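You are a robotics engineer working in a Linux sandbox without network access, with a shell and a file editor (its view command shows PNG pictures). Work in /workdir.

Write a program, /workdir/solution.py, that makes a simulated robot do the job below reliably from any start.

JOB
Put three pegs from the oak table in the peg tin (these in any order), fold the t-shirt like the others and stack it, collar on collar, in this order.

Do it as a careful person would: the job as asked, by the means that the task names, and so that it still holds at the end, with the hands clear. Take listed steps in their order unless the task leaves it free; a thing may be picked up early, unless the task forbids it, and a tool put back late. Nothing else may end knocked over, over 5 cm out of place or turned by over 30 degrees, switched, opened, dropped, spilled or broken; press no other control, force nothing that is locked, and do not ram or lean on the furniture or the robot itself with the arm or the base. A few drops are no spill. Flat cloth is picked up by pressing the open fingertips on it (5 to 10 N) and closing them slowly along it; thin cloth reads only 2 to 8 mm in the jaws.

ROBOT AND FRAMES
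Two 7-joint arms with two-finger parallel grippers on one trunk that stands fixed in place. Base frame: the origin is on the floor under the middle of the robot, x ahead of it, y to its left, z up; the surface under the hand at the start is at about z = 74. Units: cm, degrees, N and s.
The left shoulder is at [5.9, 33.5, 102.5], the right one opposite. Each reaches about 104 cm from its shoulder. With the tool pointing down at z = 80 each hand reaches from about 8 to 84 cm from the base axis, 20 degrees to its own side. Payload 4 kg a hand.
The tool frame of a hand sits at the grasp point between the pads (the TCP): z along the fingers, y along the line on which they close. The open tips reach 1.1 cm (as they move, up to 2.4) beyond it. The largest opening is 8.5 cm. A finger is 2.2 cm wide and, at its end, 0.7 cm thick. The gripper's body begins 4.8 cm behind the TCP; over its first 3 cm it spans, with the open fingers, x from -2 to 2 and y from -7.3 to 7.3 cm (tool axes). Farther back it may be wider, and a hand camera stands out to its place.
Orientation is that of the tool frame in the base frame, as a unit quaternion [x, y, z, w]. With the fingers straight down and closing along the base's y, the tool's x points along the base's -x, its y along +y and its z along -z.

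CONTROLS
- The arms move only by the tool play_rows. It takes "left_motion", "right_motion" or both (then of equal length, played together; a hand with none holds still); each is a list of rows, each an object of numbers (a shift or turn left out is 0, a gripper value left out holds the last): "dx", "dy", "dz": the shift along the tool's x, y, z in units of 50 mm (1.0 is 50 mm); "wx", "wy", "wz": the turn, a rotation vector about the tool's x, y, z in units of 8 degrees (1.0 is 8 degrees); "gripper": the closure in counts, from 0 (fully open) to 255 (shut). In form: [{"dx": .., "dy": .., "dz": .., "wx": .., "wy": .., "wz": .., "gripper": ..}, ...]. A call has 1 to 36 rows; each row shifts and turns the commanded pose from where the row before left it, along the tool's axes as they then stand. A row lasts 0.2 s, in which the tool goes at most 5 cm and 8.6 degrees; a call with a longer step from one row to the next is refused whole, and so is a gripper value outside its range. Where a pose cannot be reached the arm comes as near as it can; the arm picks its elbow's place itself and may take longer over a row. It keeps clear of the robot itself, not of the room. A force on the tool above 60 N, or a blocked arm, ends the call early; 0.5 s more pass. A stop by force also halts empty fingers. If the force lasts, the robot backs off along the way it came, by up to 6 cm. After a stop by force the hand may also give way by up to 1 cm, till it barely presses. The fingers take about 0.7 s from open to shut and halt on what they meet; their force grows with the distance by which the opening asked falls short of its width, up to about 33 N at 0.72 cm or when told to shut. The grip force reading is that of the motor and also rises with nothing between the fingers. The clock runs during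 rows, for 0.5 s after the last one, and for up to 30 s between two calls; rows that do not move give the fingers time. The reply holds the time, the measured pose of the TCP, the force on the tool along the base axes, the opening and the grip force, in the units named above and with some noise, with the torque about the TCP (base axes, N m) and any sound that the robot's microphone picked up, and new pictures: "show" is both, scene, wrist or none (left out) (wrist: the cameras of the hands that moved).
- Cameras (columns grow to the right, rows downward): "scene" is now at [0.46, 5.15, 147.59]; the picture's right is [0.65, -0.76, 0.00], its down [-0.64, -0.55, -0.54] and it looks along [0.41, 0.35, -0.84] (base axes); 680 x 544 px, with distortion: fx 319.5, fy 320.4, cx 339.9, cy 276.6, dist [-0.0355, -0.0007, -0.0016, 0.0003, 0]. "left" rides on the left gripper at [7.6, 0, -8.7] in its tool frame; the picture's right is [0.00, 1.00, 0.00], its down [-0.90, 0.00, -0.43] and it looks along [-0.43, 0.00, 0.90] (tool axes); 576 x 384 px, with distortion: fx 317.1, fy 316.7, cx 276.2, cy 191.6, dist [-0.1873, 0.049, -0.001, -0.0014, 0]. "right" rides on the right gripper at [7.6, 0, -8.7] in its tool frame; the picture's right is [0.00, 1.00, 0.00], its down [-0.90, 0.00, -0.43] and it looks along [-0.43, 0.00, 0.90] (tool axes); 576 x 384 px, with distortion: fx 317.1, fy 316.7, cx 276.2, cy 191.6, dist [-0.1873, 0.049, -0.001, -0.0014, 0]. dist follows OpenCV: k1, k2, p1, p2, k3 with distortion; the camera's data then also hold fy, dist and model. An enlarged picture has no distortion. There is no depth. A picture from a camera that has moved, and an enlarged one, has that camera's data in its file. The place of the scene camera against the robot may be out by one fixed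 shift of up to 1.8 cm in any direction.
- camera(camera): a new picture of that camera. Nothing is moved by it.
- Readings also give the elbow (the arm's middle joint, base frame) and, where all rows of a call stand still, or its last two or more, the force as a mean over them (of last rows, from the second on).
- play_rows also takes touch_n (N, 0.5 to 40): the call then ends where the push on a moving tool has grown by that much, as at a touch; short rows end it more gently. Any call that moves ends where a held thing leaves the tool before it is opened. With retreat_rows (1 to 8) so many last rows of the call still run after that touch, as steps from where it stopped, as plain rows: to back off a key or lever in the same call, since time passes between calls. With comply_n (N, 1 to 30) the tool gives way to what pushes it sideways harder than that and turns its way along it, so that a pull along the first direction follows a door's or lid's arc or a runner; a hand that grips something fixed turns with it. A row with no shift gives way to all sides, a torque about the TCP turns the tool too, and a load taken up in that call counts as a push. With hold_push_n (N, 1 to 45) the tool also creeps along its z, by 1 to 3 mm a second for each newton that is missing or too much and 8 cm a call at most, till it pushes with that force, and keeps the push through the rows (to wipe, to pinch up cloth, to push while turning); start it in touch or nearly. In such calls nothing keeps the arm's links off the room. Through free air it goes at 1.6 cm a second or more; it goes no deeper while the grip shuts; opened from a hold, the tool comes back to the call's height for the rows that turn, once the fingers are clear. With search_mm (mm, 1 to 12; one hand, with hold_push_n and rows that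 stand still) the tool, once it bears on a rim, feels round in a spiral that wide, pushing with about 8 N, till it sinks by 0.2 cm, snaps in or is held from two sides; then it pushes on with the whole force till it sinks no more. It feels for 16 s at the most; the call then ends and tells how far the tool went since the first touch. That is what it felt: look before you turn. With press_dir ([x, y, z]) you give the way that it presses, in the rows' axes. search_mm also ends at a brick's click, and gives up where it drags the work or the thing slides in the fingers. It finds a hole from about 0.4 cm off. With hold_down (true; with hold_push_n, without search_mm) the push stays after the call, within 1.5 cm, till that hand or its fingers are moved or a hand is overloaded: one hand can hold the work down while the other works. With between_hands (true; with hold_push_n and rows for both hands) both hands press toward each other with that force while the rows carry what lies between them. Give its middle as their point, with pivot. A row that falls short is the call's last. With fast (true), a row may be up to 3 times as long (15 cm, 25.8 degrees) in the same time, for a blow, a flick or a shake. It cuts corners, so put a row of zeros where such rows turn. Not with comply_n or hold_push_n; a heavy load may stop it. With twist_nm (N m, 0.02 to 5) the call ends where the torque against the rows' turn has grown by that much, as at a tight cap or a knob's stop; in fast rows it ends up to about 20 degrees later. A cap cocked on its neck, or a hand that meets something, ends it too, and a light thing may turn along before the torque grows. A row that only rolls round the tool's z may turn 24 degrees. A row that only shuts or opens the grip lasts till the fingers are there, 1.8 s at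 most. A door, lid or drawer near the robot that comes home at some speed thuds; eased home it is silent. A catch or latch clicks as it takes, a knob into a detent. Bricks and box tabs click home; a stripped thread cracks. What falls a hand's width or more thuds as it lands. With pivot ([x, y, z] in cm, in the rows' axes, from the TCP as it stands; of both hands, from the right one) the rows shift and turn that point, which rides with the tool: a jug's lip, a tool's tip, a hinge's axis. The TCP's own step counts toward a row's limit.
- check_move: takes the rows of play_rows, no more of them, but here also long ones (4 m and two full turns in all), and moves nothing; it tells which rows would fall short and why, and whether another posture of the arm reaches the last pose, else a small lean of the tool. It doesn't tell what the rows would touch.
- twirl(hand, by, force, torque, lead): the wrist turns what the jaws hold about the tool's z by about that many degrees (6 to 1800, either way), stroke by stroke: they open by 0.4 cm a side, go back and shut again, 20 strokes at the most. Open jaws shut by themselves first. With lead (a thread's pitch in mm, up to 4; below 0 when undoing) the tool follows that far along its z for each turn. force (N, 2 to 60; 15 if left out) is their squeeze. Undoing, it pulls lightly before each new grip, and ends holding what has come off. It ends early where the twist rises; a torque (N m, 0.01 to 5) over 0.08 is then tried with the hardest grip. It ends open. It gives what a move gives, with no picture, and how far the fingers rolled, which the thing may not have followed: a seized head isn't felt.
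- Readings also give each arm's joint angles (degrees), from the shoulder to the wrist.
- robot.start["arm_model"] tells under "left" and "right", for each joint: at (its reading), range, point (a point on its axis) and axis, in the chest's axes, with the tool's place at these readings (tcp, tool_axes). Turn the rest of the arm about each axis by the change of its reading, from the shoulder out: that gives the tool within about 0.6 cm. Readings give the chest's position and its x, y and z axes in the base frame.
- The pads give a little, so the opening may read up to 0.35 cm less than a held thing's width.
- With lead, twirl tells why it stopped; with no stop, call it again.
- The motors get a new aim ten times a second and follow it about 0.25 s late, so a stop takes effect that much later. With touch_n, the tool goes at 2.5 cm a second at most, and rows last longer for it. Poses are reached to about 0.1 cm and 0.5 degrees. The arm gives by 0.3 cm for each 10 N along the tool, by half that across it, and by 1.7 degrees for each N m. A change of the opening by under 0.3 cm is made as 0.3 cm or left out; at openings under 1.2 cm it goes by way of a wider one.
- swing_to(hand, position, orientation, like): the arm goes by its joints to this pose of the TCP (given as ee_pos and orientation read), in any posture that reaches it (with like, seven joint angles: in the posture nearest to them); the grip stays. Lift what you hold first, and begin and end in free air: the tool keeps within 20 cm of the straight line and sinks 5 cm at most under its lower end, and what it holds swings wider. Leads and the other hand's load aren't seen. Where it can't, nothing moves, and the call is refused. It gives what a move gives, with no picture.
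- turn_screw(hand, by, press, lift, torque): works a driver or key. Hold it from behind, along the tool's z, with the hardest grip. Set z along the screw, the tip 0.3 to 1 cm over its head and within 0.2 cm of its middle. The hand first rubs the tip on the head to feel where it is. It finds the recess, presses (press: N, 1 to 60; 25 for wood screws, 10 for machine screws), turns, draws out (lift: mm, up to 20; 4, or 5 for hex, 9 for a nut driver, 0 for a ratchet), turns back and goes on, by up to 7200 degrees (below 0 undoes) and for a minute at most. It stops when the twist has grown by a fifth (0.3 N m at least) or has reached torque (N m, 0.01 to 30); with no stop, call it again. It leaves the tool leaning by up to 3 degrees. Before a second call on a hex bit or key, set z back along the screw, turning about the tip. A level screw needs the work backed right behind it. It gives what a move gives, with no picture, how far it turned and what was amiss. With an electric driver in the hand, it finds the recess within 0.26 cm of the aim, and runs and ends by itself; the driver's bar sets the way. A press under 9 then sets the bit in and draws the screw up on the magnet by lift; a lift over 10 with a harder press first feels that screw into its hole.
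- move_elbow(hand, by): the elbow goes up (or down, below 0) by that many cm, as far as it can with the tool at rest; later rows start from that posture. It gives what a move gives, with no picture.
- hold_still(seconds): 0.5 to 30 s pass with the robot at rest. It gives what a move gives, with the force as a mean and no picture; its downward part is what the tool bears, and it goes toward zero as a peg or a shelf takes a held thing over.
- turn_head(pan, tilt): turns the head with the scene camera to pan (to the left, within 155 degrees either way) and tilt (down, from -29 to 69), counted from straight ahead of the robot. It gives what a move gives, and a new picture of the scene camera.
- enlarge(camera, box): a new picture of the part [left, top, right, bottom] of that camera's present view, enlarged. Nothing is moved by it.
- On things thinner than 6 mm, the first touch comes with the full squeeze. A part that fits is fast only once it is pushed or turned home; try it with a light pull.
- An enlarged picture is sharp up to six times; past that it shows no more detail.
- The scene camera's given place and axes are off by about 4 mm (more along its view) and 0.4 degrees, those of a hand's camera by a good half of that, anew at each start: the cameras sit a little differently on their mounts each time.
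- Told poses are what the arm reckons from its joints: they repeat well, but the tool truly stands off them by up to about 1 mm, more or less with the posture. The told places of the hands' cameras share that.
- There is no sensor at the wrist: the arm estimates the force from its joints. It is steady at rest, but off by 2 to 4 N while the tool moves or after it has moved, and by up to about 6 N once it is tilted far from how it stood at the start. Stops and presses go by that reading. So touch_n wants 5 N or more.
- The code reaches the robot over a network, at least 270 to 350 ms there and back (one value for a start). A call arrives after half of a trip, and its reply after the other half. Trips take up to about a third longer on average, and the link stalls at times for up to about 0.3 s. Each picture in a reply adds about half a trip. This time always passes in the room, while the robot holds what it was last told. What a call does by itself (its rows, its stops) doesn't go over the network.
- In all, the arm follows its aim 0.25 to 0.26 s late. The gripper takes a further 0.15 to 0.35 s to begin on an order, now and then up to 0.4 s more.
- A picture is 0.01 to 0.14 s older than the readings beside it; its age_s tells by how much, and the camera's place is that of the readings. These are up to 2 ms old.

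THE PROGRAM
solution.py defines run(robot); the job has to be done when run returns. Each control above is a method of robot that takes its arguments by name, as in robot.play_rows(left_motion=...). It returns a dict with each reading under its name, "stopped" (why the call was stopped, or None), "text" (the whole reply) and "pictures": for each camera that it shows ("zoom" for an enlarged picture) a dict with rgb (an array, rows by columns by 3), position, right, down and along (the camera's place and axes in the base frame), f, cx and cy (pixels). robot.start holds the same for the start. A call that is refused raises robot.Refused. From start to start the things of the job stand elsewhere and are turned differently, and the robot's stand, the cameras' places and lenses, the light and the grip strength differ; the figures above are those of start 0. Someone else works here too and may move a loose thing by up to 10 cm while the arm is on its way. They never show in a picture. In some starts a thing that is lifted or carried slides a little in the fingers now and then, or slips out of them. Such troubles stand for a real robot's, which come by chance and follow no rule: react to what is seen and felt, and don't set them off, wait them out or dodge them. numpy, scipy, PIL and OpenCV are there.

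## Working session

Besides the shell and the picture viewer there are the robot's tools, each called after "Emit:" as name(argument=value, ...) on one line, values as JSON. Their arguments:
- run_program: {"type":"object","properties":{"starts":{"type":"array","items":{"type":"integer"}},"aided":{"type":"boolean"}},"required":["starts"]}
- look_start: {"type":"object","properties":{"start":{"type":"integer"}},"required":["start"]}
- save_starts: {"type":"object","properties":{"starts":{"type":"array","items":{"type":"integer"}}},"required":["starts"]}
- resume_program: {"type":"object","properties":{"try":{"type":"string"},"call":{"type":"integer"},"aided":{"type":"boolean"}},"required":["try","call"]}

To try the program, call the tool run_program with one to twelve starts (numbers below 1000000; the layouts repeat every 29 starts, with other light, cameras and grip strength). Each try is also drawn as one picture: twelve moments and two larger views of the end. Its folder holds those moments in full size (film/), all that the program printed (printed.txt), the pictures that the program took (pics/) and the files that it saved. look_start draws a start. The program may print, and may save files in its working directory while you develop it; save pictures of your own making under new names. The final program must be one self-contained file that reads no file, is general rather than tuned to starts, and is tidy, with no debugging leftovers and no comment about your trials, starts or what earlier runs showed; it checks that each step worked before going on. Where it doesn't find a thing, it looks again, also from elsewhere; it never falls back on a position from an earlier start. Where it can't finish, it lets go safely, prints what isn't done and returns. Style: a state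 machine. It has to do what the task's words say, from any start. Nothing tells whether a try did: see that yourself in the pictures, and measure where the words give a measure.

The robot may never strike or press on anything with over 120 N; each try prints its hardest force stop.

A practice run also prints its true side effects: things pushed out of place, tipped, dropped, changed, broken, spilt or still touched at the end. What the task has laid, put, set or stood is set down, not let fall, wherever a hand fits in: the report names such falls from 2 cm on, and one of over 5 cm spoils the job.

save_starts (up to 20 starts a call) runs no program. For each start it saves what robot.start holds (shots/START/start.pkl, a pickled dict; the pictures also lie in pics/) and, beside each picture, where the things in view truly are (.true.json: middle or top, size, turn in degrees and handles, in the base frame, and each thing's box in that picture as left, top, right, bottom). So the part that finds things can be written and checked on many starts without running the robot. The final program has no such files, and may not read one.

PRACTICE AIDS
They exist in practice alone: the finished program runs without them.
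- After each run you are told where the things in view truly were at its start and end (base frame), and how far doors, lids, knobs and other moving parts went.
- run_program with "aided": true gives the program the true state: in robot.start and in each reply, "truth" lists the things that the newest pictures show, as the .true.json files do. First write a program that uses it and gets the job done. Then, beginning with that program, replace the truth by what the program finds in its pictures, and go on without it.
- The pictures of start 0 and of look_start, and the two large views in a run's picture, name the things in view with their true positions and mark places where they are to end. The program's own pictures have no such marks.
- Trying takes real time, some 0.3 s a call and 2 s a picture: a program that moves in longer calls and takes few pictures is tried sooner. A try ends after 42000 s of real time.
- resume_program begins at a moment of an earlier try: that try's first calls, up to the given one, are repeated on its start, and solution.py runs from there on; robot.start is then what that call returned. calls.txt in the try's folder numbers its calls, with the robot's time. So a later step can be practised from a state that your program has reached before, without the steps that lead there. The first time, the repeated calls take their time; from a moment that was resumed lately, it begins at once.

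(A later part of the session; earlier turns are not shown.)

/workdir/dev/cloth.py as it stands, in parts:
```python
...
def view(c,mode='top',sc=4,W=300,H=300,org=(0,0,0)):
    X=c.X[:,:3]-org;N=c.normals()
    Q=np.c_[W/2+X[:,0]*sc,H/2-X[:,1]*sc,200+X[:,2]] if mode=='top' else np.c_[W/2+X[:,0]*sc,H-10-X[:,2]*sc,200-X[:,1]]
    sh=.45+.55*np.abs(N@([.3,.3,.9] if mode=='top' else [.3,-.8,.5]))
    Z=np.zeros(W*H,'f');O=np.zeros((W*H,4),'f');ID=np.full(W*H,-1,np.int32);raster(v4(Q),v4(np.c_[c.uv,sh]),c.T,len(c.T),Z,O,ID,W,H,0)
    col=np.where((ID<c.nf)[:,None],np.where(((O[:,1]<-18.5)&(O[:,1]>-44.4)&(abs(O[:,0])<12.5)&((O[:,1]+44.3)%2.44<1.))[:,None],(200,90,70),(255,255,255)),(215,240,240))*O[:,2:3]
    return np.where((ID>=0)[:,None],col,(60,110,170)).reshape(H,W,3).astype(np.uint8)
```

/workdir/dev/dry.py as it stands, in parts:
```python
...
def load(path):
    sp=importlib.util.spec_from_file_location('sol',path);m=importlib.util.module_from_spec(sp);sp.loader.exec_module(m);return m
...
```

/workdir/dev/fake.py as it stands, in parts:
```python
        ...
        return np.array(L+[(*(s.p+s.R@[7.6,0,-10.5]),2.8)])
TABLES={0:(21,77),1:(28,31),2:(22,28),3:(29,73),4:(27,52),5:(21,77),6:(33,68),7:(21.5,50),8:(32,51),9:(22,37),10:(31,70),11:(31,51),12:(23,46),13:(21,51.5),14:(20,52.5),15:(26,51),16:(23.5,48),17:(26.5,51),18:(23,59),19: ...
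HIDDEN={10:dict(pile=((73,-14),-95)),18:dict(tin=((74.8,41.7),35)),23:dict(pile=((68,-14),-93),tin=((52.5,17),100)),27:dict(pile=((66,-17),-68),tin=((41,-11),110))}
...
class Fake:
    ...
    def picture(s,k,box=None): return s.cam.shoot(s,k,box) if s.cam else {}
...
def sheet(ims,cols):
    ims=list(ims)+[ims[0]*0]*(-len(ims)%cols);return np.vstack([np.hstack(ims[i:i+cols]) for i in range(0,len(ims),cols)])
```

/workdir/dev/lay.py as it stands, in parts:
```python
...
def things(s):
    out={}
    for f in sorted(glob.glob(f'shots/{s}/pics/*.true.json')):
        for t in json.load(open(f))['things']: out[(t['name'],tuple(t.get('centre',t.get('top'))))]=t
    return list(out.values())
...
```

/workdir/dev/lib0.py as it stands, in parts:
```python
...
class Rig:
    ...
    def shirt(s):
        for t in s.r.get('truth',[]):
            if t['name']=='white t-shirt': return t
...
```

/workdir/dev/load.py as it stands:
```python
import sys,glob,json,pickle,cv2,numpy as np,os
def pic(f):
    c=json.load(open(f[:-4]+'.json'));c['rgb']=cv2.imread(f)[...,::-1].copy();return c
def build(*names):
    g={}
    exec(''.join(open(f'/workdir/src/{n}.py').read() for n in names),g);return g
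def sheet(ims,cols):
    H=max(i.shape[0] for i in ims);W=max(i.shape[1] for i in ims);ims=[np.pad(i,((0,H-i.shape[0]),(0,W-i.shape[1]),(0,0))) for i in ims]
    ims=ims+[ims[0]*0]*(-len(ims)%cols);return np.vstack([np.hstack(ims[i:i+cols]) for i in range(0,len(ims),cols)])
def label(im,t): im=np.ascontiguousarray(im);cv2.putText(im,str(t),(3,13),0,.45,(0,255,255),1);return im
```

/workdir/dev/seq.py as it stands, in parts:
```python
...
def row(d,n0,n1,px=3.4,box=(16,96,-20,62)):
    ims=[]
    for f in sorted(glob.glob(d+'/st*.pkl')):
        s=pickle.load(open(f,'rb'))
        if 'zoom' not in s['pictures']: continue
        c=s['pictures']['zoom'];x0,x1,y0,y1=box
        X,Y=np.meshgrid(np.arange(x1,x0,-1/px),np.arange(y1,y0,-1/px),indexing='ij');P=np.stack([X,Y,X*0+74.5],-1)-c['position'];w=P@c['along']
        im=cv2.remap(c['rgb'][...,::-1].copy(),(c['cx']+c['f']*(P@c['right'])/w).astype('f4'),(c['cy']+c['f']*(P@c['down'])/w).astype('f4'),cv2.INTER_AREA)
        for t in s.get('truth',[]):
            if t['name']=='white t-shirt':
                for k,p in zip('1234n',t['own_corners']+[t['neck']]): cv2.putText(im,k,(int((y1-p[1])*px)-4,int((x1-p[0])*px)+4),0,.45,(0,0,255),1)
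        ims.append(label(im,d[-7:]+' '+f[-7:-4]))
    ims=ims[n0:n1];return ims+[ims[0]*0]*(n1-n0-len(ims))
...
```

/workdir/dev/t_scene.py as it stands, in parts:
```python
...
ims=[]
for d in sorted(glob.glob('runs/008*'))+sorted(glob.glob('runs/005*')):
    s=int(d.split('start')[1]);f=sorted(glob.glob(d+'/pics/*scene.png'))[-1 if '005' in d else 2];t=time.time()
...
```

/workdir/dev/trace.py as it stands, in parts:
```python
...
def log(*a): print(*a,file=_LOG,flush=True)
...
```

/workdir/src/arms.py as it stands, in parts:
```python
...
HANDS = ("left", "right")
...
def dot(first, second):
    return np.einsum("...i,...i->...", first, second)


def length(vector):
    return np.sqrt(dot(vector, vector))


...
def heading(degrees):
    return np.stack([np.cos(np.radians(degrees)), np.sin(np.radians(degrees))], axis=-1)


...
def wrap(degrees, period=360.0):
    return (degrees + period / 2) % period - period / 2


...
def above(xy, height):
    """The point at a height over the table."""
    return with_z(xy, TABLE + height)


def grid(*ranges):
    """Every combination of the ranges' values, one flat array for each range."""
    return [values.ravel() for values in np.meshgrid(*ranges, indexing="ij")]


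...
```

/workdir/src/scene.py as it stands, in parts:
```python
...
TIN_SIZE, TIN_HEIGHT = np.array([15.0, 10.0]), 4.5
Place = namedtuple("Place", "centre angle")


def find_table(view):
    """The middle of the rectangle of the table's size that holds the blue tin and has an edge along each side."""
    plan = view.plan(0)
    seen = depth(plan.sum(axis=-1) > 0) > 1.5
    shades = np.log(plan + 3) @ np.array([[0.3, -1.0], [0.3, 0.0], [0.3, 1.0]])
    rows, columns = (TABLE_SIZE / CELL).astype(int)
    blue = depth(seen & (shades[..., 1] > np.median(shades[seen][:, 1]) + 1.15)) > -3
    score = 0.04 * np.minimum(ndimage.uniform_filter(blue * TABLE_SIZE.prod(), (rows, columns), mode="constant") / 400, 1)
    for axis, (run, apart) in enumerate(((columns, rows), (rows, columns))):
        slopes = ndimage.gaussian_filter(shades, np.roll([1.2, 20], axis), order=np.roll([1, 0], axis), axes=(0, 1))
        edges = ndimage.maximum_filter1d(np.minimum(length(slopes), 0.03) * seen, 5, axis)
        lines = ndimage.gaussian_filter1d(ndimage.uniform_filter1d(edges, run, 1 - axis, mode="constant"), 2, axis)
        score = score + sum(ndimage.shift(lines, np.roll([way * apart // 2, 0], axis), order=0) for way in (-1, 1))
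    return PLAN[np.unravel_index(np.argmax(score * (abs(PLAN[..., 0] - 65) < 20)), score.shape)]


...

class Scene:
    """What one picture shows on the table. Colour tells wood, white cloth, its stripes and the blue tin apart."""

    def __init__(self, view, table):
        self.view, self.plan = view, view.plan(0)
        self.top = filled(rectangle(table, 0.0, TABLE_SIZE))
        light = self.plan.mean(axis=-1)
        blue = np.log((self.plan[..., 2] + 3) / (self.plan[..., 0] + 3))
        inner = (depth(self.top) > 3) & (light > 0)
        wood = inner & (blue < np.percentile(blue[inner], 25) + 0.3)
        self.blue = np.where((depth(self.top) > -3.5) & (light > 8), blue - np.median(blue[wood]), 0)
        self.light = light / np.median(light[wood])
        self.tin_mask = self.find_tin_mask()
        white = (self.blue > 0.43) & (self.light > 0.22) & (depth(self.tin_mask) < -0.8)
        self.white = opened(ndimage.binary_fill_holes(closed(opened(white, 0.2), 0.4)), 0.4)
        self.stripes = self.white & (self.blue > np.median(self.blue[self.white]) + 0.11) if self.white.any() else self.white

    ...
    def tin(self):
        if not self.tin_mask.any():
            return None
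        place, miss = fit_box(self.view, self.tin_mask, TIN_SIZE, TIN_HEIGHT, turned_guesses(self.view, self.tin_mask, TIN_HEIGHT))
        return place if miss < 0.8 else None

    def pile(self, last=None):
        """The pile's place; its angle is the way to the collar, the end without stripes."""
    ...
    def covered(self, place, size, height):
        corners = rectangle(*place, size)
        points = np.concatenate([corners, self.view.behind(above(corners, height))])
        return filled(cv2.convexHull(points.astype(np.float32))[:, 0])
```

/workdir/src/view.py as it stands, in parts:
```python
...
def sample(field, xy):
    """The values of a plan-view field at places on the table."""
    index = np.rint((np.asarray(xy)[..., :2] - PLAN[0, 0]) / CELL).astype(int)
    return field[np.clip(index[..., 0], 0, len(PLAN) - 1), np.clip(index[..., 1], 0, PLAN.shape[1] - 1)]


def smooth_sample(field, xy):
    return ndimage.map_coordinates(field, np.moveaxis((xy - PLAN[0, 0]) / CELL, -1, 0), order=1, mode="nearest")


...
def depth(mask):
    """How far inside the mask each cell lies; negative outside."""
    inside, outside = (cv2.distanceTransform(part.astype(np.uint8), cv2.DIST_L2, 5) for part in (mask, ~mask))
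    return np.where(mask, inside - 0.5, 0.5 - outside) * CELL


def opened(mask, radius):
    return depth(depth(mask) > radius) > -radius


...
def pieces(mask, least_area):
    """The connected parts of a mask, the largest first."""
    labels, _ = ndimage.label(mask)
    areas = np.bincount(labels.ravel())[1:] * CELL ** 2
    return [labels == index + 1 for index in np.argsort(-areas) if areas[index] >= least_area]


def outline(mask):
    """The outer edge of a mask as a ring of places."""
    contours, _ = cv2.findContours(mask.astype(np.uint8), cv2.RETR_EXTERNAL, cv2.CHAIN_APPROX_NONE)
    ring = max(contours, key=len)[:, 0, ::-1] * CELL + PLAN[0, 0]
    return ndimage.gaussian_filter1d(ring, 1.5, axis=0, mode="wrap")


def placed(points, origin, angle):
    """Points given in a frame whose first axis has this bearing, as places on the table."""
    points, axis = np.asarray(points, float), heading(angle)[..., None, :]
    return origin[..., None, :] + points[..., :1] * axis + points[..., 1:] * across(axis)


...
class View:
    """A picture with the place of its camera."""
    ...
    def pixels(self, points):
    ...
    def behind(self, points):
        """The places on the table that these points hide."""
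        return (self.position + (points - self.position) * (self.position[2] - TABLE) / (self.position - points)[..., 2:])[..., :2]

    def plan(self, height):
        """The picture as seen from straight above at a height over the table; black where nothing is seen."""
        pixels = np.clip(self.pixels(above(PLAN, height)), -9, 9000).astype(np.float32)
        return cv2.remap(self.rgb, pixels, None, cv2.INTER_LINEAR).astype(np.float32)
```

View /workdir/tmp/a.png

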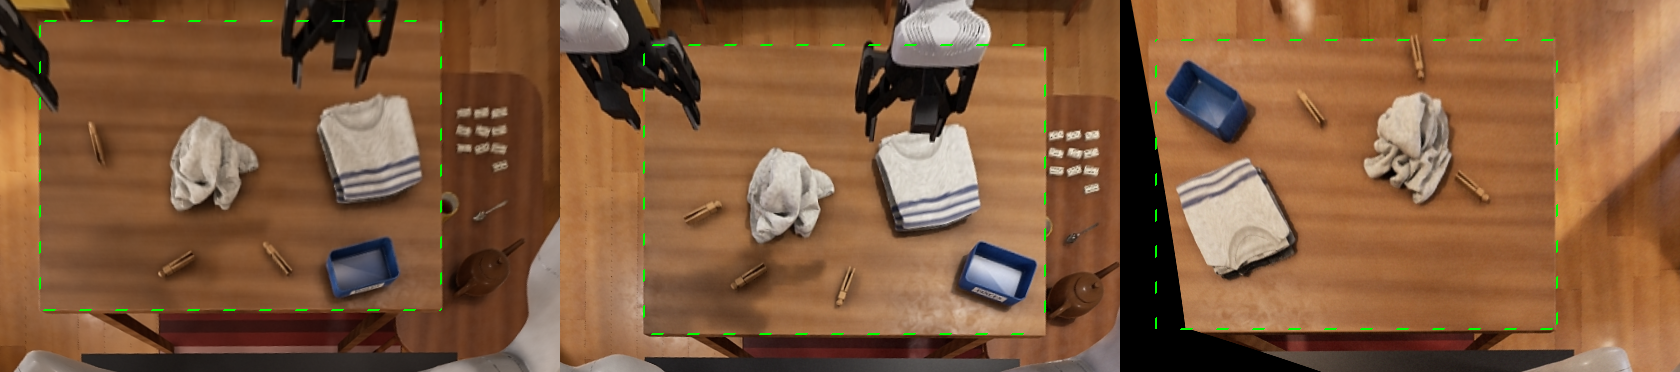

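```bash
cd /workdir && sed -i 's/4:(27,52)/4:(27,57)/; s/14:(20,52.5)/14:(21.5,46.5)/' dev/fake.py && cat > src/shirt.py <<'E'


# ---------------------------------------------------------------- the shirt

SHIRT_LENGTH, HALF_WIDTH = 49.5, 17.3
# Half of the flat shirt's outline, from the hem's middle toward the collar and out to the side.
HALF_OUTLINE = np.array([[0, 0], [0, 17.3], [29.3, 17.3], [28.5, 21.3], [37.5, 26.5], [43.7, 15.5], [47.6, 6.8], [49.5, 5.5], [47.7, 0]])
Hem = namedtuple("Hem", "middle angle half_width slant")


def both_sides(points):
    return np.concatenate([points, np.asarray(points) * [1, -1]])


def hem_points(hem, reach):
    """Places along the hem and this far up both sides."""
    up = np.linspace(2.5, reach, 8)
    sides = [np.stack([up, way * hem.half_width + up * np.tan(np.radians(hem.slant))], axis=-1) for way in (1, -1)]
    edge = np.stack([np.zeros(12), np.linspace(-0.88, 0.88, 12) * hem.half_width], axis=-1)
    return placed(np.concatenate([edge, *sides]), hem.middle, hem.angle)


class Shirt:
    """The loose shirt's outline, taken at the height at which its edge lies."""

    def __init__(self, scene, mask, height):
        seen_at = scene.view.behind(above(PLAN, height))
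        self.mask = sample(mask, seen_at)
        self.field, self.ring = depth(self.mask), outline(self.mask)
        self.area, self.centre = self.mask.sum() * CELL ** 2, PLAN[self.mask].mean(axis=0)
        self.stripes = PLAN[sample(scene.stripes, seen_at) & (self.field > 1.5)]

    def face_up(self):
        return len(self.stripes) * CELL ** 2 > 60

    def inside(self, point, margin):
        """The nearest place with this much cloth all round it."""
        places = PLAN[self.field >= min(margin, self.field.max())]
        return places[length(places - point).argmin()]

    def extreme(self, direction):
        return self.ring[dot(self.ring, direction).argmax()]

    def peak(self):
        """The end that sticks out of the heap the most."""
        body = opened(self.mask, 0.75 * self.field.max())
        return self.ring[sample(depth(body), self.ring).argmin()]

    def crossing(self, point, direction):
        """Where a line through a place on the cloth leaves it, behind and ahead."""
        ends = []
        for way in (-1, 1):
            steps = point + way * np.arange(0, 70, 0.1)[:, None] * direction
            ends.append(steps[np.argmax(smooth_sample(self.field, steps) < 0)])
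        return np.array(ends)

    def hem(self):
        """The hem, where it lies straight with both corners out; else None."""
        corner, angle = grid(np.arange(0, len(self.ring), 4), np.arange(0.0, 360, 4))
        middles = self.ring[corner] + HALF_WIDTH * heading(angle + 90)
        points = placed(hem_points(Hem(np.zeros(2), 0.0, HALF_WIDTH, 0.0), 14), middles, angle)
        misses = np.minimum(abs(sample(self.field, points)), 4).mean(axis=-1) + 9 * (sample(self.field, middles + 12 * heading(angle)) < 7)
        best = misses.argmin()
        numbers, miss = fit(self.field, lambda x: hem_points(Hem(x[:2], *x[2:]), 21), np.array([*middles[best], angle[best], HALF_WIDTH, 0]),
                            lambda x: [0.5 * (x[3] - HALF_WIDTH), 0.05 * x[4]])
        hem = Hem(numbers[:2], *numbers[2:])
        corners = placed(both_sides([[0, hem.half_width]]), hem.middle, hem.angle)
        self.hem_miss = miss, sample(self.field, corners).min()
        return hem if miss < 0.6 and 15 < hem.half_width < 19 and sample(self.field, corners).min() > -2.6 else None

    def collar(self, hem):
        """The place of the collar's top, where both shoulders lie flat at a shirt's length from the hem; else None."""
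        out = np.linspace(0, 16, 14)
        shape = both_sides(np.stack([np.interp(out, HALF_OUTLINE[:3:-1, 1], HALF_OUTLINE[:3:-1, 0]) - SHIRT_LENGTH, out], axis=-1))
        way = hem.angle + hem.slant
        top = self.crossing(hem.middle + 10 * heading(way), heading(way))[1] + 1.5 * heading(way)
        numbers, miss = min((fit(self.field, lambda x: placed(shape, x[:2], x[2]), np.append(top + aside * heading(way + 90), way),
                                 lambda x: [0.04 * (x[2] - way)]) for aside in (-4, 0, 4)), key=lambda result: result[1])
        self.collar_miss = miss, length(numbers[:2] - hem.middle)
        return Place(numbers[:2], numbers[2]) if miss < 0.8 and 44 < length(numbers[:2] - hem.middle) < 53 else None
E
cat > dev/t_shirt.py <<'E'
from load import *
globals().update(build('arms','view','scene','shirt'))
from fake import TABLES,things
def draw(S,sh,extra=()):
    im=S.plan[...,::-1].astype('u1').copy();im[abs(sh.field)<.15]=(0,200,0);P=lambda p:tuple(((p-PLAN[0,0])/CELL)[::-1].round().astype(int).tolist())
    for p,c in extra:
        for q in np.reshape(p,(-1,2)): cv2.circle(im,P(q),2,c,-1)
    x,y=P(sh.centre);return np.pad(im,((150,150),(150,150),(0,0)))[y+20:y+280,x+20:x+280][::-1,::-1]
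def get(v,s,h=.4):
    tb=np.add(TABLES[s%29],[36,-50.]);S=Scene(v,tb);pile=S.pile();m=S.white&~(depth(S.covered(pile,PILE_SIZE,PILE_HEIGHT))>-2) if pile else S.white
    return S,Shirt(S,pieces(m,100)[0],h)
if __name__=='__main__':
    out=[]
    for s in range(29):
        f=glob.glob(f'runs/005_start{s}/pics/*scene.png');v=View(pic(sorted(f)[-1]) if f else pickle.load(open(f'shots/{s}/start.pkl','rb'))['pictures']['scene'])
        t=[t for t in things(s) if t['name']=='white t-shirt'][0]
        S=Scene(v,np.add(TABLES[s],[36,-50.]));m=[p for p in pieces(S.white,100) if sample(p,t['centre'])]
        if m: out.append((s,float(length(Shirt(S,m[0],.4).peak()-t['own_corners'][3][:2]).round(1))))
    print(out);ims=[]
    for s in (19,20,16,17,7):
        for i,f in enumerate(sorted(glob.glob(f'runs/008_start{s}/pics/*zoom.png'))[:7]):
            S,sh=get(View(pic(f)),s);hem=sh.hem();col=sh.collar(hem) if hem else None
            print(s,i,round(sh.area),'stripes',len(sh.stripes)//16,'hem',np.round(sh.hem_miss,2),hem and np.round(hem[2:],1),hem and np.round(sh.collar_miss,2))
            if i in(3,4): ims.append(label(draw(S,sh,([(hem_points(hem,21),(0,0,255))] if hem else [])+([(placed([[0,0],[-5,9],[-5,-9]],*col),(255,0,0))] if col else [])),(s,i)))
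    cv2.imwrite('tmp/a.png',sheet(ims,5))
E
python dev/t_shirt.py
```

```text
[(0, 22.5), (1, 22.1), (2, 23.9), (3, 22.9), (4, 23.0), (5, 1.2), (6, 21.6), (7, 22.5), (8, 12.9), (9, 22.5), (10, 24.0), (11, 23.0), (12, 21.9), (13, 23.1), (14, 22.7), (15, 23.2), (16, 23.1), (17, 22.7), (18, 0.4), (19, 23.9), (20, 13.5), (21, 23.7), (22, 21.0), (23, 14.0), (24, 22.3), (25, 23.3), (26, 1.1), (27, 21.7), (28, 22.6)]
19 0 467 stripes 43 hem [ 0.35 -0.97] None None
19 1 651 stripes 0 hem [ 1.57 -1.72] None None
19 2 835 stripes 63 hem [0.84 0.12] None None
19 3 1554 stripes 0 hem [ 0.12 -0.92] [17.5 -1.5] [ 0.44 46.36]
19 4 1635 stripes 0 hem [ 0.3  -1.42] [16.9  0.4] [ 0.24 47.47]
19 5 1678 stripes 0 hem [ 0.22 -1.17] [17.4 -1.7] [ 0.24 47.82]
19 6 1627 stripes 0 hem [ 0.2  -0.62] [16.9  2.4] [ 0.28 47.13]
20 0 332 stripes 0 hem [ 1.05 -0.92] None None
20 1 644 stripes 0 hem [ 1.17 -2.02] None None
20 2 1256 stripes 48 hem [ 1.21 -1.12] None None
20 3 1388 stripes 172 hem [ 0.14 -0.77] [17.8  2.5] [ 0.94 39.38]
20 4 1732 stripes 0 hem [ 0.32 -1.32] [17.2 -1.8] [ 0.44 49.16]
20 5 1736 stripes 0 hem [ 0.24 -1.32] [17.6 -3.8] [ 0.49 47.88]
20 6 1539 stripes 0 hem [ 0.93 -3.02] None None
16 0 351 stripes 0 hem [ 1.23 -1.12] None None
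16 1 802 stripes 0 hem [ 1.17 -1.12] None None
16 2 758 stripes 29 hem [ 1.38 -0.62] None None
16 3 1570 stripes 0 hem [ 0.97 -4.67] None None
16 4 1340 stripes 0 hem [ 1.26 -0.92] None None
16 5 1447 stripes 0 hem [ 0.45 -2.07] None None
16 6 1652 stripes 0 hem [ 0.38 -1.92] [16.5 -1.8] [ 0.31 47.24]
17 0 359 stripes 0 hem [ 1.48 -1.12] None None
17 1 722 stripes 0 hem [ 1.42 -2.62] None None
17 2 870 stripes 31 hem [1.03 0.22] None None
17 3 1591 stripes 0 hem [ 0.19 -0.92] [17.6  0.3] [ 0.44 47.49]
17 4 1702 stripes 2 hem [ 0.23 -1.12] [17.4  4.5] [ 0.19 48.72]
17 5 1760 stripes 1 hem [ 0.25 -1.12] [17.6  2.8] [ 0.23 48.82]
17 6 1715 stripes 1 hem [ 0.15 -0.67] [17.5  3.3] [ 0.21 48.31]
7 0 356 stripes 0 hem [ 0.9  -1.32] None None
7 1 637 stripes 0 hem [ 1.1  -1.67] None None
7 2 1104 stripes 47 hem [ 0.97 -3.82] None None
7 3 1358 stripes 161 hem [ 0.08 -0.58] [17.5  1.2] [ 0.97 39.02]
7 4 1620 stripes 0 hem [ 0.1  -0.77] [17.4 -3.4] [ 0.2  46.07]
7 5 1639 stripes 0 hem [ 0.09 -0.92] [17.6 -2.6] [ 0.24 46.01]
7 6 1638 stripes 0 hem [ 0.16 -0.97] [17.8 -1.2] [ 0.34 45.18]
```

```bash
cd /workdir && cat > tmp/t.py <<'E'
import sys;sys.path.insert(0,'dev')
from t_shirt import *
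ims=[]
def crop(v,c,h,t):
    G=c+np.stack(np.meshgrid(np.arange(19,-19,-.125),np.arange(19,-19,-.125),indexing='ij'),-1)
    im=cv2.remap(v.rgb[...,::-1].copy(),v.pixels(above(G,h)).astype('f4'),None,cv2.INTER_CUBIC)
    for k,p in zip('1234',t['own_corners']): cv2.putText(im,k,tuple(((c+19-p[:2])[::-1]*8+[-4,4]).astype(int).tolist()),0,.4,(0,0,255),1)
    return im
for s in(20,17):
    t=[t for t in things(s) if t['name']=='white t-shirt'][0];ims.append(crop(View(pic(sorted(glob.glob(f'runs/008_start{s}/pics/*zoom.png'))[0])),np.array(t['centre'][:2]),.4,t))
C=[]
for s in range(29):
    t=[t for t in things(s) if t['name']=='white t-shirt'][0];P=pickle.load(open(f'shots/{s}/start.pkl','rb'))['pictures']
    for h in HANDS:
        v=View(P[h]);p=v.pixels(above(np.array(t['centre'][:2]),2))
        if abs(p[0]-280)<150 and 70<p[1]<230: C.append((length(v.position[:2]-t['centre'][:2]),s,v,t))
for d,s,v,t in sorted(C,key=lambda c:c[0])[:3]: ims.append(label(crop(v,np.array(t['centre'][:2]),.4,t),(s,(v.position-t['centre']).round().tolist())))
cv2.imwrite('tmp/a.png',sheet(ims,5))
E
python tmp/t.py
```

```text
(no output)
```

View /workdir/tmp/a.png

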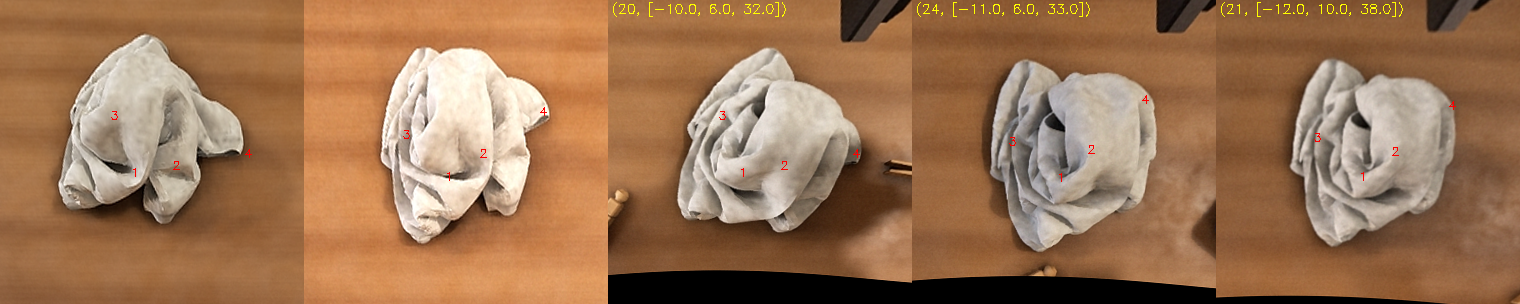

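```bash
cd /workdir && cat > tmp/t.py <<'E'
import sys;sys.path.insert(0,'dev')
from t_shirt import *
D=[]
L=[(s,View(pic(sorted(glob.glob(f'runs/005_start{s}/pics/*scene.png'))[-1]) if glob.glob(f'runs/005_start{s}') else pickle.load(open(f'shots/{s}/start.pkl','rb'))['pictures']['scene'])) for s in range(29)]+[(s,View(pic(sorted(glob.glob(f'runs/008_start{s}/pics/*zoom.png'))[0]))) for s in(19,20,16,21,17,7)]
for s,v in L:
    t=[t for t in things(s) if t['name']=='white t-shirt'][0]
    S=Scene(v,np.add(TABLES[s],[36,-50.]));m=[p for p in pieces(S.white,100) if sample(p,t['centre'])][0];sh=Shirt(S,m,0)
    pro=-sample(depth(opened(m,4.5)),sh.ring);ids=np.where((pro==ndimage.maximum_filter1d(pro,31,mode='wrap'))&(pro>.6))[0];R=[]
    for i in ids:
        p=sh.ring[i];d=length(PLAN-p);li=np.log(S.light+.05);ins=li[(d<4.5)&(sh.field>.4)];top=np.percentile(li[m],90);o=li[(d<3.5)&(sh.field<-.2)&(sh.field>-1.2)];o2=li[(d<7)&(sh.field<-3)]
        R.append((length(p-t['own_corners'][3][:2])<3.5,pro[i],ins.std(),top-ins.mean(),np.median(o2)-np.percentile(o,25),length(p-sh.centre)))
    R=np.array([r for j,r in enumerate(R)]);D.append(R)
pickle.dump(D,open('tmp/peaks.pkl','wb'))
A=np.vstack(D);np.set_printoptions(precision=2,suppress=True,linewidth=150)
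for k in(1,0): print(k,np.percentile(A[A[:,0]==k,1:],[0,10,50,90,100],axis=0).T)
print([L[i][0] for i,R in enumerate(D) if not R[:,0].any()])
best=[]
for a in(0,5,10,20,40):
  for b in(0,2,5,10):
    for c in(0,2,5):
      for cap in(2,3,9):
        M=[]
        for R in D:
            sc=np.minimum(R[:,1],cap)-a*R[:,2]-b*R[:,3]-c*R[:,4];M.append(sc[R[:,0]==1].max(initial=-99)-sc[R[:,0]==0].max())
        best.append((int((np.array(M)>0).sum()),round(float(np.percentile(M,10)),2),a,b,c,cap))
print(sorted(best)[-8:])
E
python tmp/t.py
```

```text
1 [[ 0.88  1.62  2.12  3.47  4.52]
 [ 0.05  0.06  0.1   0.13  0.27]
 [ 0.05  0.06  0.13  0.3   0.53]
 [ 0.16  0.22  0.3   0.43  0.8 ]
 [11.22 11.78 12.01 12.43 13.3 ]]
0 [[ 0.62  0.62  1.67  3.11  5.12]
 [ 0.03  0.04  0.18  0.37  0.52]
 [ 0.01  0.04  0.25  0.48  0.72]
 [-0.06  0.01  0.34  0.67  1.99]
 [10.76 11.41 11.96 13.71 14.57]]
[]
[(31, 0.06, 20, 2, 0, 3), (31, 0.06, 20, 2, 0, 9), (31, 0.09, 10, 2, 0, 3), (31, 0.09, 10, 2, 0, 9), (31, 0.11, 20, 0, 0, 3), (31, 0.11, 20, 0, 0, 9), (32, 0.06, 20, 0, 2, 3), (32, 0.07, 20, 0, 2, 9)]
```

```bash
cd /workdir && cat > tmp/t.py <<'E'
import sys;sys.path.insert(0,'dev')
from t_shirt import *
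import itertools
L=[(s,View(pic(sorted(glob.glob(f'runs/005_start{s}/pics/*scene.png'))[-1]) if glob.glob(f'runs/005_start{s}') else pickle.load(open(f'shots/{s}/start.pkl','rb'))['pictures']['scene'])) for s in range(29)]+[(s,View(pic(sorted(glob.glob(f'runs/008_start{s}/pics/*zoom.png'))[0]))) for s in(19,20,16,21,17,7)]
res={}
for s,v in L:
    t=[t for t in things(s) if t['name']=='white t-shirt'][0]
    S=Scene(v,np.add(TABLES[s],[36,-50.]));m=[p for p in pieces(S.white,100) if sample(p,t['centre'])][0];sh=Shirt(S,m,0);ok=length(sh.ring-t['own_corners'][3][:2])<3.5
    li=np.log(S.light+.05);g=ndimage.gaussian_gradient_magnitude(li,1.2)*4
    for ro in(4.5,6):
      pro=-sample(depth(opened(m,min(ro,sh.field.max()-.5))),sh.ring);pk=(pro==ndimage.maximum_filter1d(pro,31,mode='wrap'))
      for mg in(.4,.8):
        ins=sh.field>mg;P=PLAN[ins];d=length(sh.ring[:,None]-P)
        for r in(3.5,4.5,6):
          W=(d<r)*1.;W/=W.sum(1,keepdims=True)+1e-9
          for nm,f in(('std',np.sqrt(np.maximum(W@li[ins]**2-(W@li[ins])**2,0))),('grad',W@g[ins])):
            for e in(.02,.05,.1):
              for cap in(2,9):
                sc=np.where(pk,np.minimum(pro,cap)/(f+e),0);res.setdefault((ro,mg,r,nm,e,cap),[]).append(sc[ok].max()/sc[~ok].max())
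R=sorted(((np.array(v)>1).sum(),np.percentile(v,10).round(2),k,[(L[i][0],round(float(x),2)) for i,x in enumerate(v) if x<1.1]) for k,v in res.items())
for r in R[-6:]: print(r)
E
python tmp/t.py
```

```text
(np.int64(31), np.float64(1.04), (6, 0.8, 3.5, 'std', 0.02, 9), [(12, 0.64), (20, 0.44), (22, 0.79), (25, 0.99)])
(np.int64(32), np.float64(1.04), (4.5, 0.4, 3.5, 'std', 0.02, 2), [(4, 1.03), (5, 1.05), (8, 1.06), (12, 0.82), (20, 0.43), (22, 0.7)])
(np.int64(32), np.float64(1.05), (4.5, 0.4, 3.5, 'std', 0.05, 2), [(4, 1.03), (12, 0.79), (20, 0.56), (22, 0.63), (25, 1.08)])
(np.int64(32), np.float64(1.13), (4.5, 0.8, 3.5, 'std', 0.02, 9), [(12, 0.91), (20, 0.37), (22, 0.97)])
(np.int64(32), np.float64(1.13), (4.5, 0.8, 3.5, 'std', 0.05, 9), [(12, 0.85), (20, 0.4), (22, 0.8)])
(np.int64(32), np.float64(1.15), (4.5, 0.8, 3.5, 'std', 0.05, 2), [(12, 0.85), (20, 0.58), (22, 0.8)])
```

```bash
cd /workdir && python - <<'E'
s=open('src/shirt.py').read()
s=s.replace('''        """The end that sticks out of the heap the most."""
        body = opened(self.mask, 0.75 * self.field.max())
        return self.ring[sample(depth(body), self.ring).argmin()]
''','''        """The best end to take a heap by: one that sticks far out and lies smooth, as a sleeve or a corner does."""
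        out = -sample(depth(opened(self.mask, min(4.5, self.field.max() - 0.5))), self.ring)
        ends = np.flatnonzero(out == ndimage.maximum_filter1d(out, 31, mode="wrap"))
        patches = [self.shade[(self.field > 0.8) & (length(PLAN - self.ring[end]) < 3.5)] for end in ends]
        return self.ring[ends[np.argmax(out[ends] / [0.02 + (patch.std() if len(patch) > 8 else 1) for patch in patches])]]
''')
s=s.replace('''        self.mask = sample(mask, seen_at)
''','''        self.mask, self.shade = sample(mask, seen_at), np.log(sample(scene.light, seen_at) + 0.05)
''')
open('src/shirt.py','w').write(s)
s=open('src/scene.py').read()
s=s.replace('''class Scene:''','''def find_pegs(view, bare):
    """The pegs on the bare part of the table, the clearest first. A peg is a bar of sharp light and shade."""
    plan = view.plan(PEG_WIDTH / 2)
    light = plan[..., :2].mean(axis=-1)
    bare = bare & (depth(light > 0) > 1)
    shade = np.log(light + 3)
    ground = ndimage.gaussian_filter(shade * bare, 10) / (ndimage.gaussian_filter(1.0 * bare, 10) + 1e-3)
    glow = np.clip(shade - ground, 0, 0.3) * bare
    sharp = np.minimum(ndimage.gaussian_gradient_magnitude(shade, 0.8), 0.15) * bare
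    marks = (glow + 1.5 * sharp).astype(np.float32)
    cells = np.stack(np.meshgrid(*[np.arange(-32, 33) * CELL] * 2, indexing="ij"), axis=-1)
    angles, scores = np.arange(0.0, 180, 5), []
    for angle in angles:
        along, aside = dot(cells, heading(angle)), abs(dot(cells, heading(angle + 90)))
        bar = (abs(along) < PEG_LENGTH / 2) & (aside < PEG_WIDTH / 2)
        parts = [bar & (along < 0), bar & (along >= 0), (abs(along) < 7.5) & (aside < 3.5) & ((abs(along) > 5.3) | (aside > 1.6))]
        first, second, around = (cv2.filter2D(marks, -1, np.float32(part / part.sum())) for part in parts)
        scores.append(np.minimum(first, second) * 0.5 + (first + second) * 0.25 - 1.5 * around)
    best, turn = np.max(scores, axis=0), np.argmax(scores, axis=0)
    peaks = np.argwhere((best == ndimage.maximum_filter(best, 21)) & (best > PEG_CLEAR))
    return [Place(PLAN[cell], angles[turn[cell]]) for cell in sorted(map(tuple, peaks), key=lambda cell: -best[cell])], np.sort(best[tuple(peaks.T)])[::-1]


class Scene:''')
s=s.replace('''Place = namedtuple''','''PEG_LENGTH, PEG_WIDTH, PEG_CLEAR = 9.7, 1.6, 0.03
Place = namedtuple''')
s+='''
    def bare(self):
        """The part of the table that is neither cloth nor tin."""
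        taken = np.any([self.tin_mask, *pieces(self.white, 60)], axis=0)
        return (depth(self.top) > 0.7) & (depth(taken) < -0.8)
'''
open('src/scene.py','w').write(s)
E
cat > dev/t_peg.py <<'E'
from t_shirt import *
def rep(s,v,bare,T):
    F,sc=find_pegs(v,bare);o=[]
    for p,c in list(zip(F,sc))[:5]:
        t=min(T,key=lambda t:length(p.centre-t['centre'][:2]));d=p.centre-t['centre'][:2]
        o.append(f"{c:.2f}:"+(f"({dot(d,heading(t['yaw'])):.1f},{dot(d,heading(t['yaw']+90)):.1f},{wrap(p.angle-t['yaw'],180):.0f})" if length(d)<4 else f'X{p.centre.round().tolist()}'))
    print(s,*o)
for d in sorted(glob.glob('runs/005*'))+sorted(glob.glob('runs/008*')):
    s=int(d.split('start')[1]);v=View(pic(sorted(glob.glob(d+'/pics/*scene.png'))[-1 if '005' in d else 2]));S=Scene(v,find_table(v))
    rep(s,v,S.bare(),[t for t in things(s) if t['name']=='peg'])
    if '008' in d:
        for f in sorted(glob.glob(d+'/st*.pkl')):
            r=pickle.load(open(f,'rb'));P=r['pictures']
            if 'scene' in P and len(P)==2:
                h=[k for k in P if k!='scene'][0];rep('   w',View(P[h]),S.bare()&(length(PLAN-r[h+'_ee_pos'][:2])<14),[t for t in r['truth'] if t['name']=='peg'])
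E
python dev/t_peg.py
```

```text
0 0.27:X[24.0, 3.0] 0.23:(1.2,-1.1,1) 0.22:(0.0,-1.1,1) 0.17:(3.3,0.9,-2) 0.16:X[41.0, 1.0]
1 0.22:(0.0,-1.0,-1) 0.20:(-0.3,-0.2,2) 0.17:(-0.0,0.1,1) 0.14:X[51.0, -57.0] 0.08:X[51.0, 0.0]
18 0.27:(-2.6,-0.7,0) 0.21:(-1.7,1.4,0) 0.20:(2.6,-0.1,-1) 0.15:X[35.0, 36.0] 0.11:X[71.0, 36.0]
2 0.25:(-1.0,1.3,0) 0.18:(-0.9,-0.5,0) 0.17:(0.7,0.3,4) 0.13:X[48.0, -53.0] 0.10:X[57.0, -40.0]
22 0.22:(-0.6,1.6,0) 0.21:(2.5,-1.9,1) 0.17:(-1.9,-2.3,0) 0.12:X[52.0, -30.0] 0.09:X[69.0, -16.0]
23 0.17:(0.6,1.1,-2) 0.12:(-1.1,0.1,1) 0.11:(0.9,-0.7,3) 0.10:X[59.0, -10.0] 0.10:X[50.0, 16.0]
24 0.24:(1.2,-0.6,0) 0.20:(0.8,0.9,-1) 0.11:X[44.0, -27.0] 0.10:(-0.9,-0.2,-3) 0.09:X[50.0, -26.0]
26 0.26:(0.5,-0.3,2) 0.23:(-0.4,-0.2,0) 0.20:(-0.5,0.2,-3) 0.16:X[42.0, -3.0] 0.14:X[42.0, -8.0]
3 0.21:(1.0,0.7,1) 0.21:(0.7,0.9,-1) 0.15:(0.7,-1.3,5) 0.14:X[56.0, -12.0] 0.12:X[40.0, -16.0]
5 0.24:(-0.7,-0.6,3) 0.23:(1.0,0.7,0) 0.21:(-1.2,0.5,0) 0.13:X[93.0, 70.0] 0.11:X[53.0, 1.0]
6 0.25:X[35.0, 12.0] 0.25:(2.6,1.0,0) 0.22:(-1.7,-0.7,0) 0.20:(0.1,-2.6,3) 0.11:X[56.0, -4.0]
9 0.20:(-0.0,0.8,-1) 0.19:(-0.4,0.7,0) 0.17:(0.4,-0.5,4) 0.17:X[64.0, -34.0] 0.10:X[66.0, -18.0]
16 0.29:(-1.7,-0.9,-2) 0.28:(-1.0,-0.5,-3) 0.22:(0.6,-1.2,2) 0.16:X[24.0, -21.0] 0.09:X[93.0, -18.0]
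   w 0.27:(0.4,0.0,2) 0.11:X[30.0, 9.0] 0.05:X[28.0, -13.0] 0.04:X[39.0, 5.0]
   w 0.27:(-0.1,0.1,2) 0.12:X[37.0, -8.0] 0.11:X[46.0, -3.0] 0.10:X[47.0, -7.0] 0.10:X[48.0, -21.0]
   w 0.27:(-0.1,-0.0,3) 0.13:X[38.0, 38.0] 0.12:X[36.0, 23.0] 0.05:X[48.0, 22.0] 0.05:X[56.0, 25.0]
17 0.25:(-0.7,-0.3,-1) 0.24:(-0.7,0.2,3) 0.18:(-0.4,1.1,-2) 0.17:X[46.0, -24.0] 0.17:X[46.0, -27.0]
   w 0.25:(0.9,0.2,-1) 0.17:X[50.0, -16.0] 0.16:(2.1,-0.5,-2) 0.10:X[54.0, -12.0] 0.08:X[48.0, 6.0]
   w 0.24:(0.5,-0.2,3) 0.10:X[59.0, 36.0]
   w 0.21:(-0.2,-0.3,-2) 0.13:X[58.0, -13.0] 0.12:X[62.0, -13.0] 0.11:X[52.0, -5.0] 0.10:X[53.0, -8.0]
19 0.21:(1.9,-0.4,6) 0.20:(2.1,-0.3,-1) 0.18:X[62.0, -50.0] 0.16:(2.4,0.5,5) 0.16:X[30.0, -50.0]
   w 0.27:(0.6,0.6,-1) 0.14:X[49.0, 30.0] 0.10:X[48.0, 44.0] 0.07:X[64.0, 47.0] 0.04:X[64.0, 29.0]
   w 0.27:(0.6,0.3,1) 0.16:X[23.0, -0.0] 0.13:X[34.0, 10.0] 0.05:X[36.0, 6.0] 0.05:X[46.0, 7.0]
   w 0.24:(0.3,0.2,0) 0.15:X[50.0, -13.0] 0.06:X[66.0, -4.0] 0.05:X[62.0, -4.0] 0.04:X[60.0, -6.0]
20 0.29:(0.5,1.2,-1) 0.21:X[43.0, -31.0] 0.20:X[25.0, -33.0] 0.20:(0.4,2.5,2) 0.19:(-0.6,1.5,-2)
   w 0.31:(0.5,0.4,-1) 0.12:X[29.0, 10.0] 0.04:X[28.0, -10.0] 0.04:X[37.0, 4.0]
   w 0.24:(-0.5,0.3,2) 0.13:X[44.0, 24.0] 0.13:X[32.0, 41.0] 0.12:X[33.0, 30.0] 0.04:X[40.0, 24.0]
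   w 0.25:(-0.2,0.0,-2) 0.13:X[38.0, -3.0] 0.11:X[48.0, 9.0] 0.09:X[39.0, 3.0] 0.06:X[62.0, -1.0]
21 0.27:(-0.8,0.6,0) 0.26:(1.5,0.7,-1) 0.25:(-0.1,-1.1,-3) 0.22:X[23.0, -36.0] 0.11:X[28.0, -51.0]
   w 0.26:(0.3,0.1,-1) 0.16:X[44.0, 44.0] 0.14:X[54.0, 46.0] 0.12:X[49.0, 47.0] 0.12:X[60.0, 47.0]
   w 0.20:(-0.0,-0.2,2) 0.18:X[27.0, 17.0] 0.18:X[23.0, -1.0] 0.03:X[39.0, 14.0]
   w 0.28:(0.0,0.0,0) 0.16:X[36.0, 4.0] 0.12:X[26.0, -4.0] 0.04:X[28.0, -14.0] 0.03:X[46.0, -4.0]
   w 0.26:(-0.0,0.1,-1) 0.17:X[30.0, -8.0] 0.15:X[40.0, 0.0] 0.05:X[54.0, -8.0] 0.03:X[37.0, -20.0]
7 0.23:(-0.5,-0.4,-1) 0.22:(0.8,-0.1,-2) 0.20:(-0.7,-0.8,0) 0.20:X[23.0, -28.0] 0.13:X[27.0, -20.0]
   w 0.24:(0.2,0.1,-2) 0.14:X[50.0, 33.0] 0.13:X[48.0, 46.0] 0.04:X[69.0, 35.0] 0.04:X[69.0, 42.0]
   w 0.27:(0.1,0.2,0) 0.16:X[23.0, -3.0] 0.13:X[32.0, 12.0] 0.03:X[44.0, -4.0]
   w 0.25:(0.0,0.1,-1) 0.12:X[24.0, 26.0] 0.11:X[23.0, 8.0] 0.04:X[36.0, 22.0] 0.03:X[36.0, 12.0]
```

```bash
cd /workdir && python - <<'E'
s=open('src/scene.py').read()
a=s.index('def find_pegs');b=s.index('class Scene:')
s=s[:a]+'''def find_pegs(view, bare):
    """The pegs on the bare part of the table, the clearest first. A peg is a bar lighter than the wood on both sides."""
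    plan = view.plan(PEG_WIDTH / 2)
    shade = ndimage.grey_closing(np.log(plan[..., :2].mean(axis=-1) + 3), 4)
    blue = blueness(plan)
    bare = bare & (depth(plan.sum(axis=-1) > 0) > 1)
    if not bare.any():
        return [],[]
    wood = bare & (blue < np.median(blue[bare]) + 0.4) & (shade > np.median(shade[bare]) - 0.5)
    ground = ndimage.gaussian_filter(shade * wood, 16) / (ndimage.gaussian_filter(1.0 * wood, 16) + 1e-6)
    glow = np.float32(np.clip(shade - ground, -0.05, 0.4) * wood)
    cells = np.stack(np.meshgrid(*[np.arange(-28, 29) * CELL] * 2, indexing="ij"), axis=-1)
    angles, scores = np.arange(0.0, 180, 5), []
    for angle in angles:
        along, aside = dot(cells, heading(angle)), dot(cells, heading(angle + 90))
        bar, flank = abs(aside) < 0.55, (abs(along) < 5) & (abs(abs(aside) - 2) < 0.7)
        parts = [bar & (abs(along - middle) < 1.6) for middle in (-3.2, 0, 3.2)]
        parts += [flank & (aside < 0), flank & (aside > 0), bar & (abs(abs(along) - 6) < 0.8)]
        means = np.array([cv2.filter2D(glow, -1, np.float32(part / part.sum())) for part in parts])
        scores.append((means[:3].min(axis=0) + means[:3].mean(axis=0)) / 2 - means[3:].max(axis=0))
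    best, turn = np.max(scores, axis=0), np.argmax(scores, axis=0)
    peaks = np.argwhere((best == ndimage.maximum_filter(best, 21)) & (best > PEG_CLEAR))
    return [Place(PLAN[cell], angles[turn[cell]]) for cell in sorted(map(tuple, peaks), key=lambda cell: -best[cell])], np.sort(best[tuple(peaks.T)])[::-1]


'''+s[b:]
s=s.replace('''def find_table(view):''','''def blueness(picture):
    return np.log((picture[..., 2] + 3) / (picture[..., 0] + 3))


def find_table(view):''')
s=s.replace("blue = np.log((self.plan[..., 2] + 3) / (self.plan[..., 0] + 3))","blue = blueness(self.plan)")
s=s.replace("(depth(taken) < -0.8)","(depth(taken) < -1.0)")
open('src/scene.py','w').write(s)
E
python dev/t_peg.py | cut -c1-110
```

```text
0 0.21:(1.7,-1.0,1) 0.19:(0.9,-1.0,1) 0.13:(3.5,0.9,-2) 0.07:X[36.0, 33.0] 0.07:X[28.0, 16.0]
1 0.19:(0.6,-1.1,-1) 0.15:(-2.0,-0.1,6) 0.13:(0.1,-0.3,2) 0.07:X[73.0, -36.0] 0.07:X[73.0, -31.0]
18 0.24:(-3.1,-0.6,0) 0.17:(3.8,-0.1,-1) 0.17:(-1.4,1.3,0) 0.08:X[87.0, -15.0] 0.07:(0.1,3.4,70)
2 0.22:(-0.7,1.2,0) 0.14:(1.0,0.2,4) 0.12:(-0.9,0.1,-10) 0.07:X[68.0, -33.0] 0.06:X[27.0, -24.0]
22 0.22:(-0.9,1.6,0) 0.18:(3.4,-1.9,1) 0.14:(-1.8,-2.5,5) 0.09:(3.1,-2.0,15) 0.08:X[39.0, 6.0]
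23 0.13:(1.7,1.1,3) 0.09:(-1.6,-0.8,3) 0.08:X[52.0, 32.0] 0.07:X[43.0, 26.0] 0.07:X[44.0, 42.0]
24 0.15:(1.7,0.9,-6) 0.14:(1.2,-0.6,0) 0.09:X[33.0, -2.0] 0.07:X[30.0, 21.0] 0.07:X[34.0, -48.0]
26 0.20:(0.7,-0.1,0) 0.20:(0.7,-0.4,2) 0.16:(0.8,0.4,2) 0.06:X[25.0, 13.0] 0.06:X[29.0, 71.0]
3 0.18:(1.8,0.6,1) 0.15:(1.8,0.9,4) 0.07:(1.0,-2.8,25) 0.07:X[32.0, 12.0] 0.07:X[42.0, 23.0]
5 0.21:(-0.5,-0.7,3) 0.17:(-1.4,0.4,0) 0.12:(1.0,0.7,-5) 0.08:X[67.0, -19.0] 0.07:X[36.0, 42.0]
6 0.19:(3.4,1.0,-5) 0.16:(-2.0,-0.7,5) 0.11:(1.4,-2.7,3) 0.07:X[65.0, 6.0] 0.07:X[48.0, 28.0]
9 0.18:(-0.3,0.9,-6) 0.13:(-0.9,0.8,0) 0.09:(1.4,-0.6,4) 0.07:X[54.0, -29.0] 0.06:X[55.0, -18.0]
16 0.30:(-0.9,-0.3,2) 0.30:(-1.6,-0.7,-2) 0.16:(0.8,-1.2,7) 0.10:X[24.0, -17.0] 0.09:X[48.0, -8.0]
   w 0.33:(0.0,0.0,2) 0.06:X[27.0, -13.0] 0.06:X[37.0, 5.0] 0.06:X[29.0, 4.0] 0.05:X[36.0, -8.0]
   w 0.25:(0.2,0.0,2) 0.13:X[48.0, -8.0] 0.07:X[38.0, -7.0] 0.06:X[43.0, -22.0] 0.05:X[61.0, -12.0]
   w 0.32:(-0.5,-0.2,-2) 0.07:X[48.0, 21.0] 0.05:X[56.0, 25.0] 0.05:X[38.0, 23.0] 0.04:X[39.0, 38.0]
17 0.24:(-1.0,0.2,-2) 0.20:(-0.4,-0.3,4) 0.14:(-0.3,1.3,-2) 0.07:X[60.0, -4.0] 0.06:X[59.0, -8.0]
   w 0.25:(0.5,0.2,-1) 0.08:X[61.0, -8.0] 0.05:X[59.0, -3.0] 0.05:X[42.0, -1.0] 0.05:X[52.0, -0.0]
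   w 0.23:(0.5,-0.2,-2) 0.06:X[70.0, 36.0] 0.06:X[75.0, 22.0] 0.05:X[75.0, 38.0]
   w 0.16:(0.1,-0.3,3) 0.04:X[70.0, -11.0] 0.04:X[52.0, -8.0] 0.03:X[73.0, -7.0]
19 0.18:(3.4,-0.2,4) 0.13:(2.6,-0.7,-4) 0.13:(2.8,0.4,5) 0.10:(-0.9,-0.8,25) 0.08:X[90.0, -44.0]
   w 0.24:(0.3,0.5,-1) 0.06:X[54.0, 47.0] 0.05:X[64.0, 36.0] 0.05:X[64.0, 32.0] 0.05:X[64.0, 29.0]
   w 0.24:(0.6,0.3,1) 0.10:X[36.0, 3.0] 0.07:X[28.0, 2.0] 0.06:X[28.0, -9.0] 0.05:X[28.0, -6.0]
   w 0.24:(0.1,0.0,0) 0.05:X[68.0, -8.0] 0.05:X[68.0, -20.0] 0.05:X[67.0, -4.0] 0.05:X[56.0, -6.0]
20 0.26:(1.1,1.1,-1) 0.15:(-0.4,1.5,3) 0.14:(1.6,2.5,2) 0.07:X[25.0, -29.0] 0.07:X[29.0, 7.0]
   w 0.35:(0.2,0.6,-1) 0.08:X[29.0, 6.0] 0.06:X[28.0, -10.0] 0.04:X[37.0, 4.0]
   w 0.26:(-0.5,0.3,2) 0.07:X[31.0, 36.0] 0.04:X[38.0, 28.0]
   w 0.27:(-0.4,0.2,-2) 0.06:X[38.0, -8.0] 0.05:X[38.0, 3.0] 0.05:X[45.0, -6.0] 0.05:X[62.0, -1.0]
21 0.28:(-0.4,-1.1,2) 0.28:(-0.2,0.5,0) 0.27:(1.9,0.7,-1) 0.07:X[28.0, -5.0] 0.07:X[90.0, -46.0]
   w 0.33:(0.1,0.2,-1) 0.11:X[55.0, 47.0] 0.11:X[49.0, 47.0] 0.09:X[60.0, 47.0] 0.05:X[64.0, 35.0]
   w 0.28:(-0.0,-0.2,2) 0.07:X[28.0, -4.0] 0.05:X[30.0, 15.0] 0.05:X[24.0, 8.0] 0.04:X[37.0, 13.0]
   w 0.33:(-0.3,-0.0,0) 0.07:X[38.0, 1.0] 0.07:X[36.0, -2.0] 0.07:X[28.0, -5.0] 0.07:X[28.0, -10.0]
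   w 0.27:(-0.0,0.1,4) 0.07:X[38.0, -4.0] 0.06:X[29.0, -13.0] 0.06:X[36.0, -16.0] 0.05:X[54.0, -8.0]
7 0.29:(-0.3,-0.3,-1) 0.16:(0.4,-0.9,0) 0.16:(1.8,0.0,3) 0.08:X[29.0, 21.0] 0.07:X[28.0, 7.0]
   w 0.25:(0.2,0.1,-2) 0.05:X[65.0, 32.0] 0.05:X[64.0, 44.0] 0.05:X[65.0, 36.0] 0.04:X[70.0, 35.0]
   w 0.25:(0.3,-0.0,0) 0.07:X[28.0, 2.0] 0.07:X[29.0, 6.0] 0.05:X[36.0, -8.0] 0.05:X[28.0, -8.0]
   w 0.25:(0.0,0.1,-1) 0.07:X[29.0, 5.0] 0.07:X[28.0, 8.0] 0.05:X[36.0, 11.0] 0.05:X[37.0, 21.0]
```

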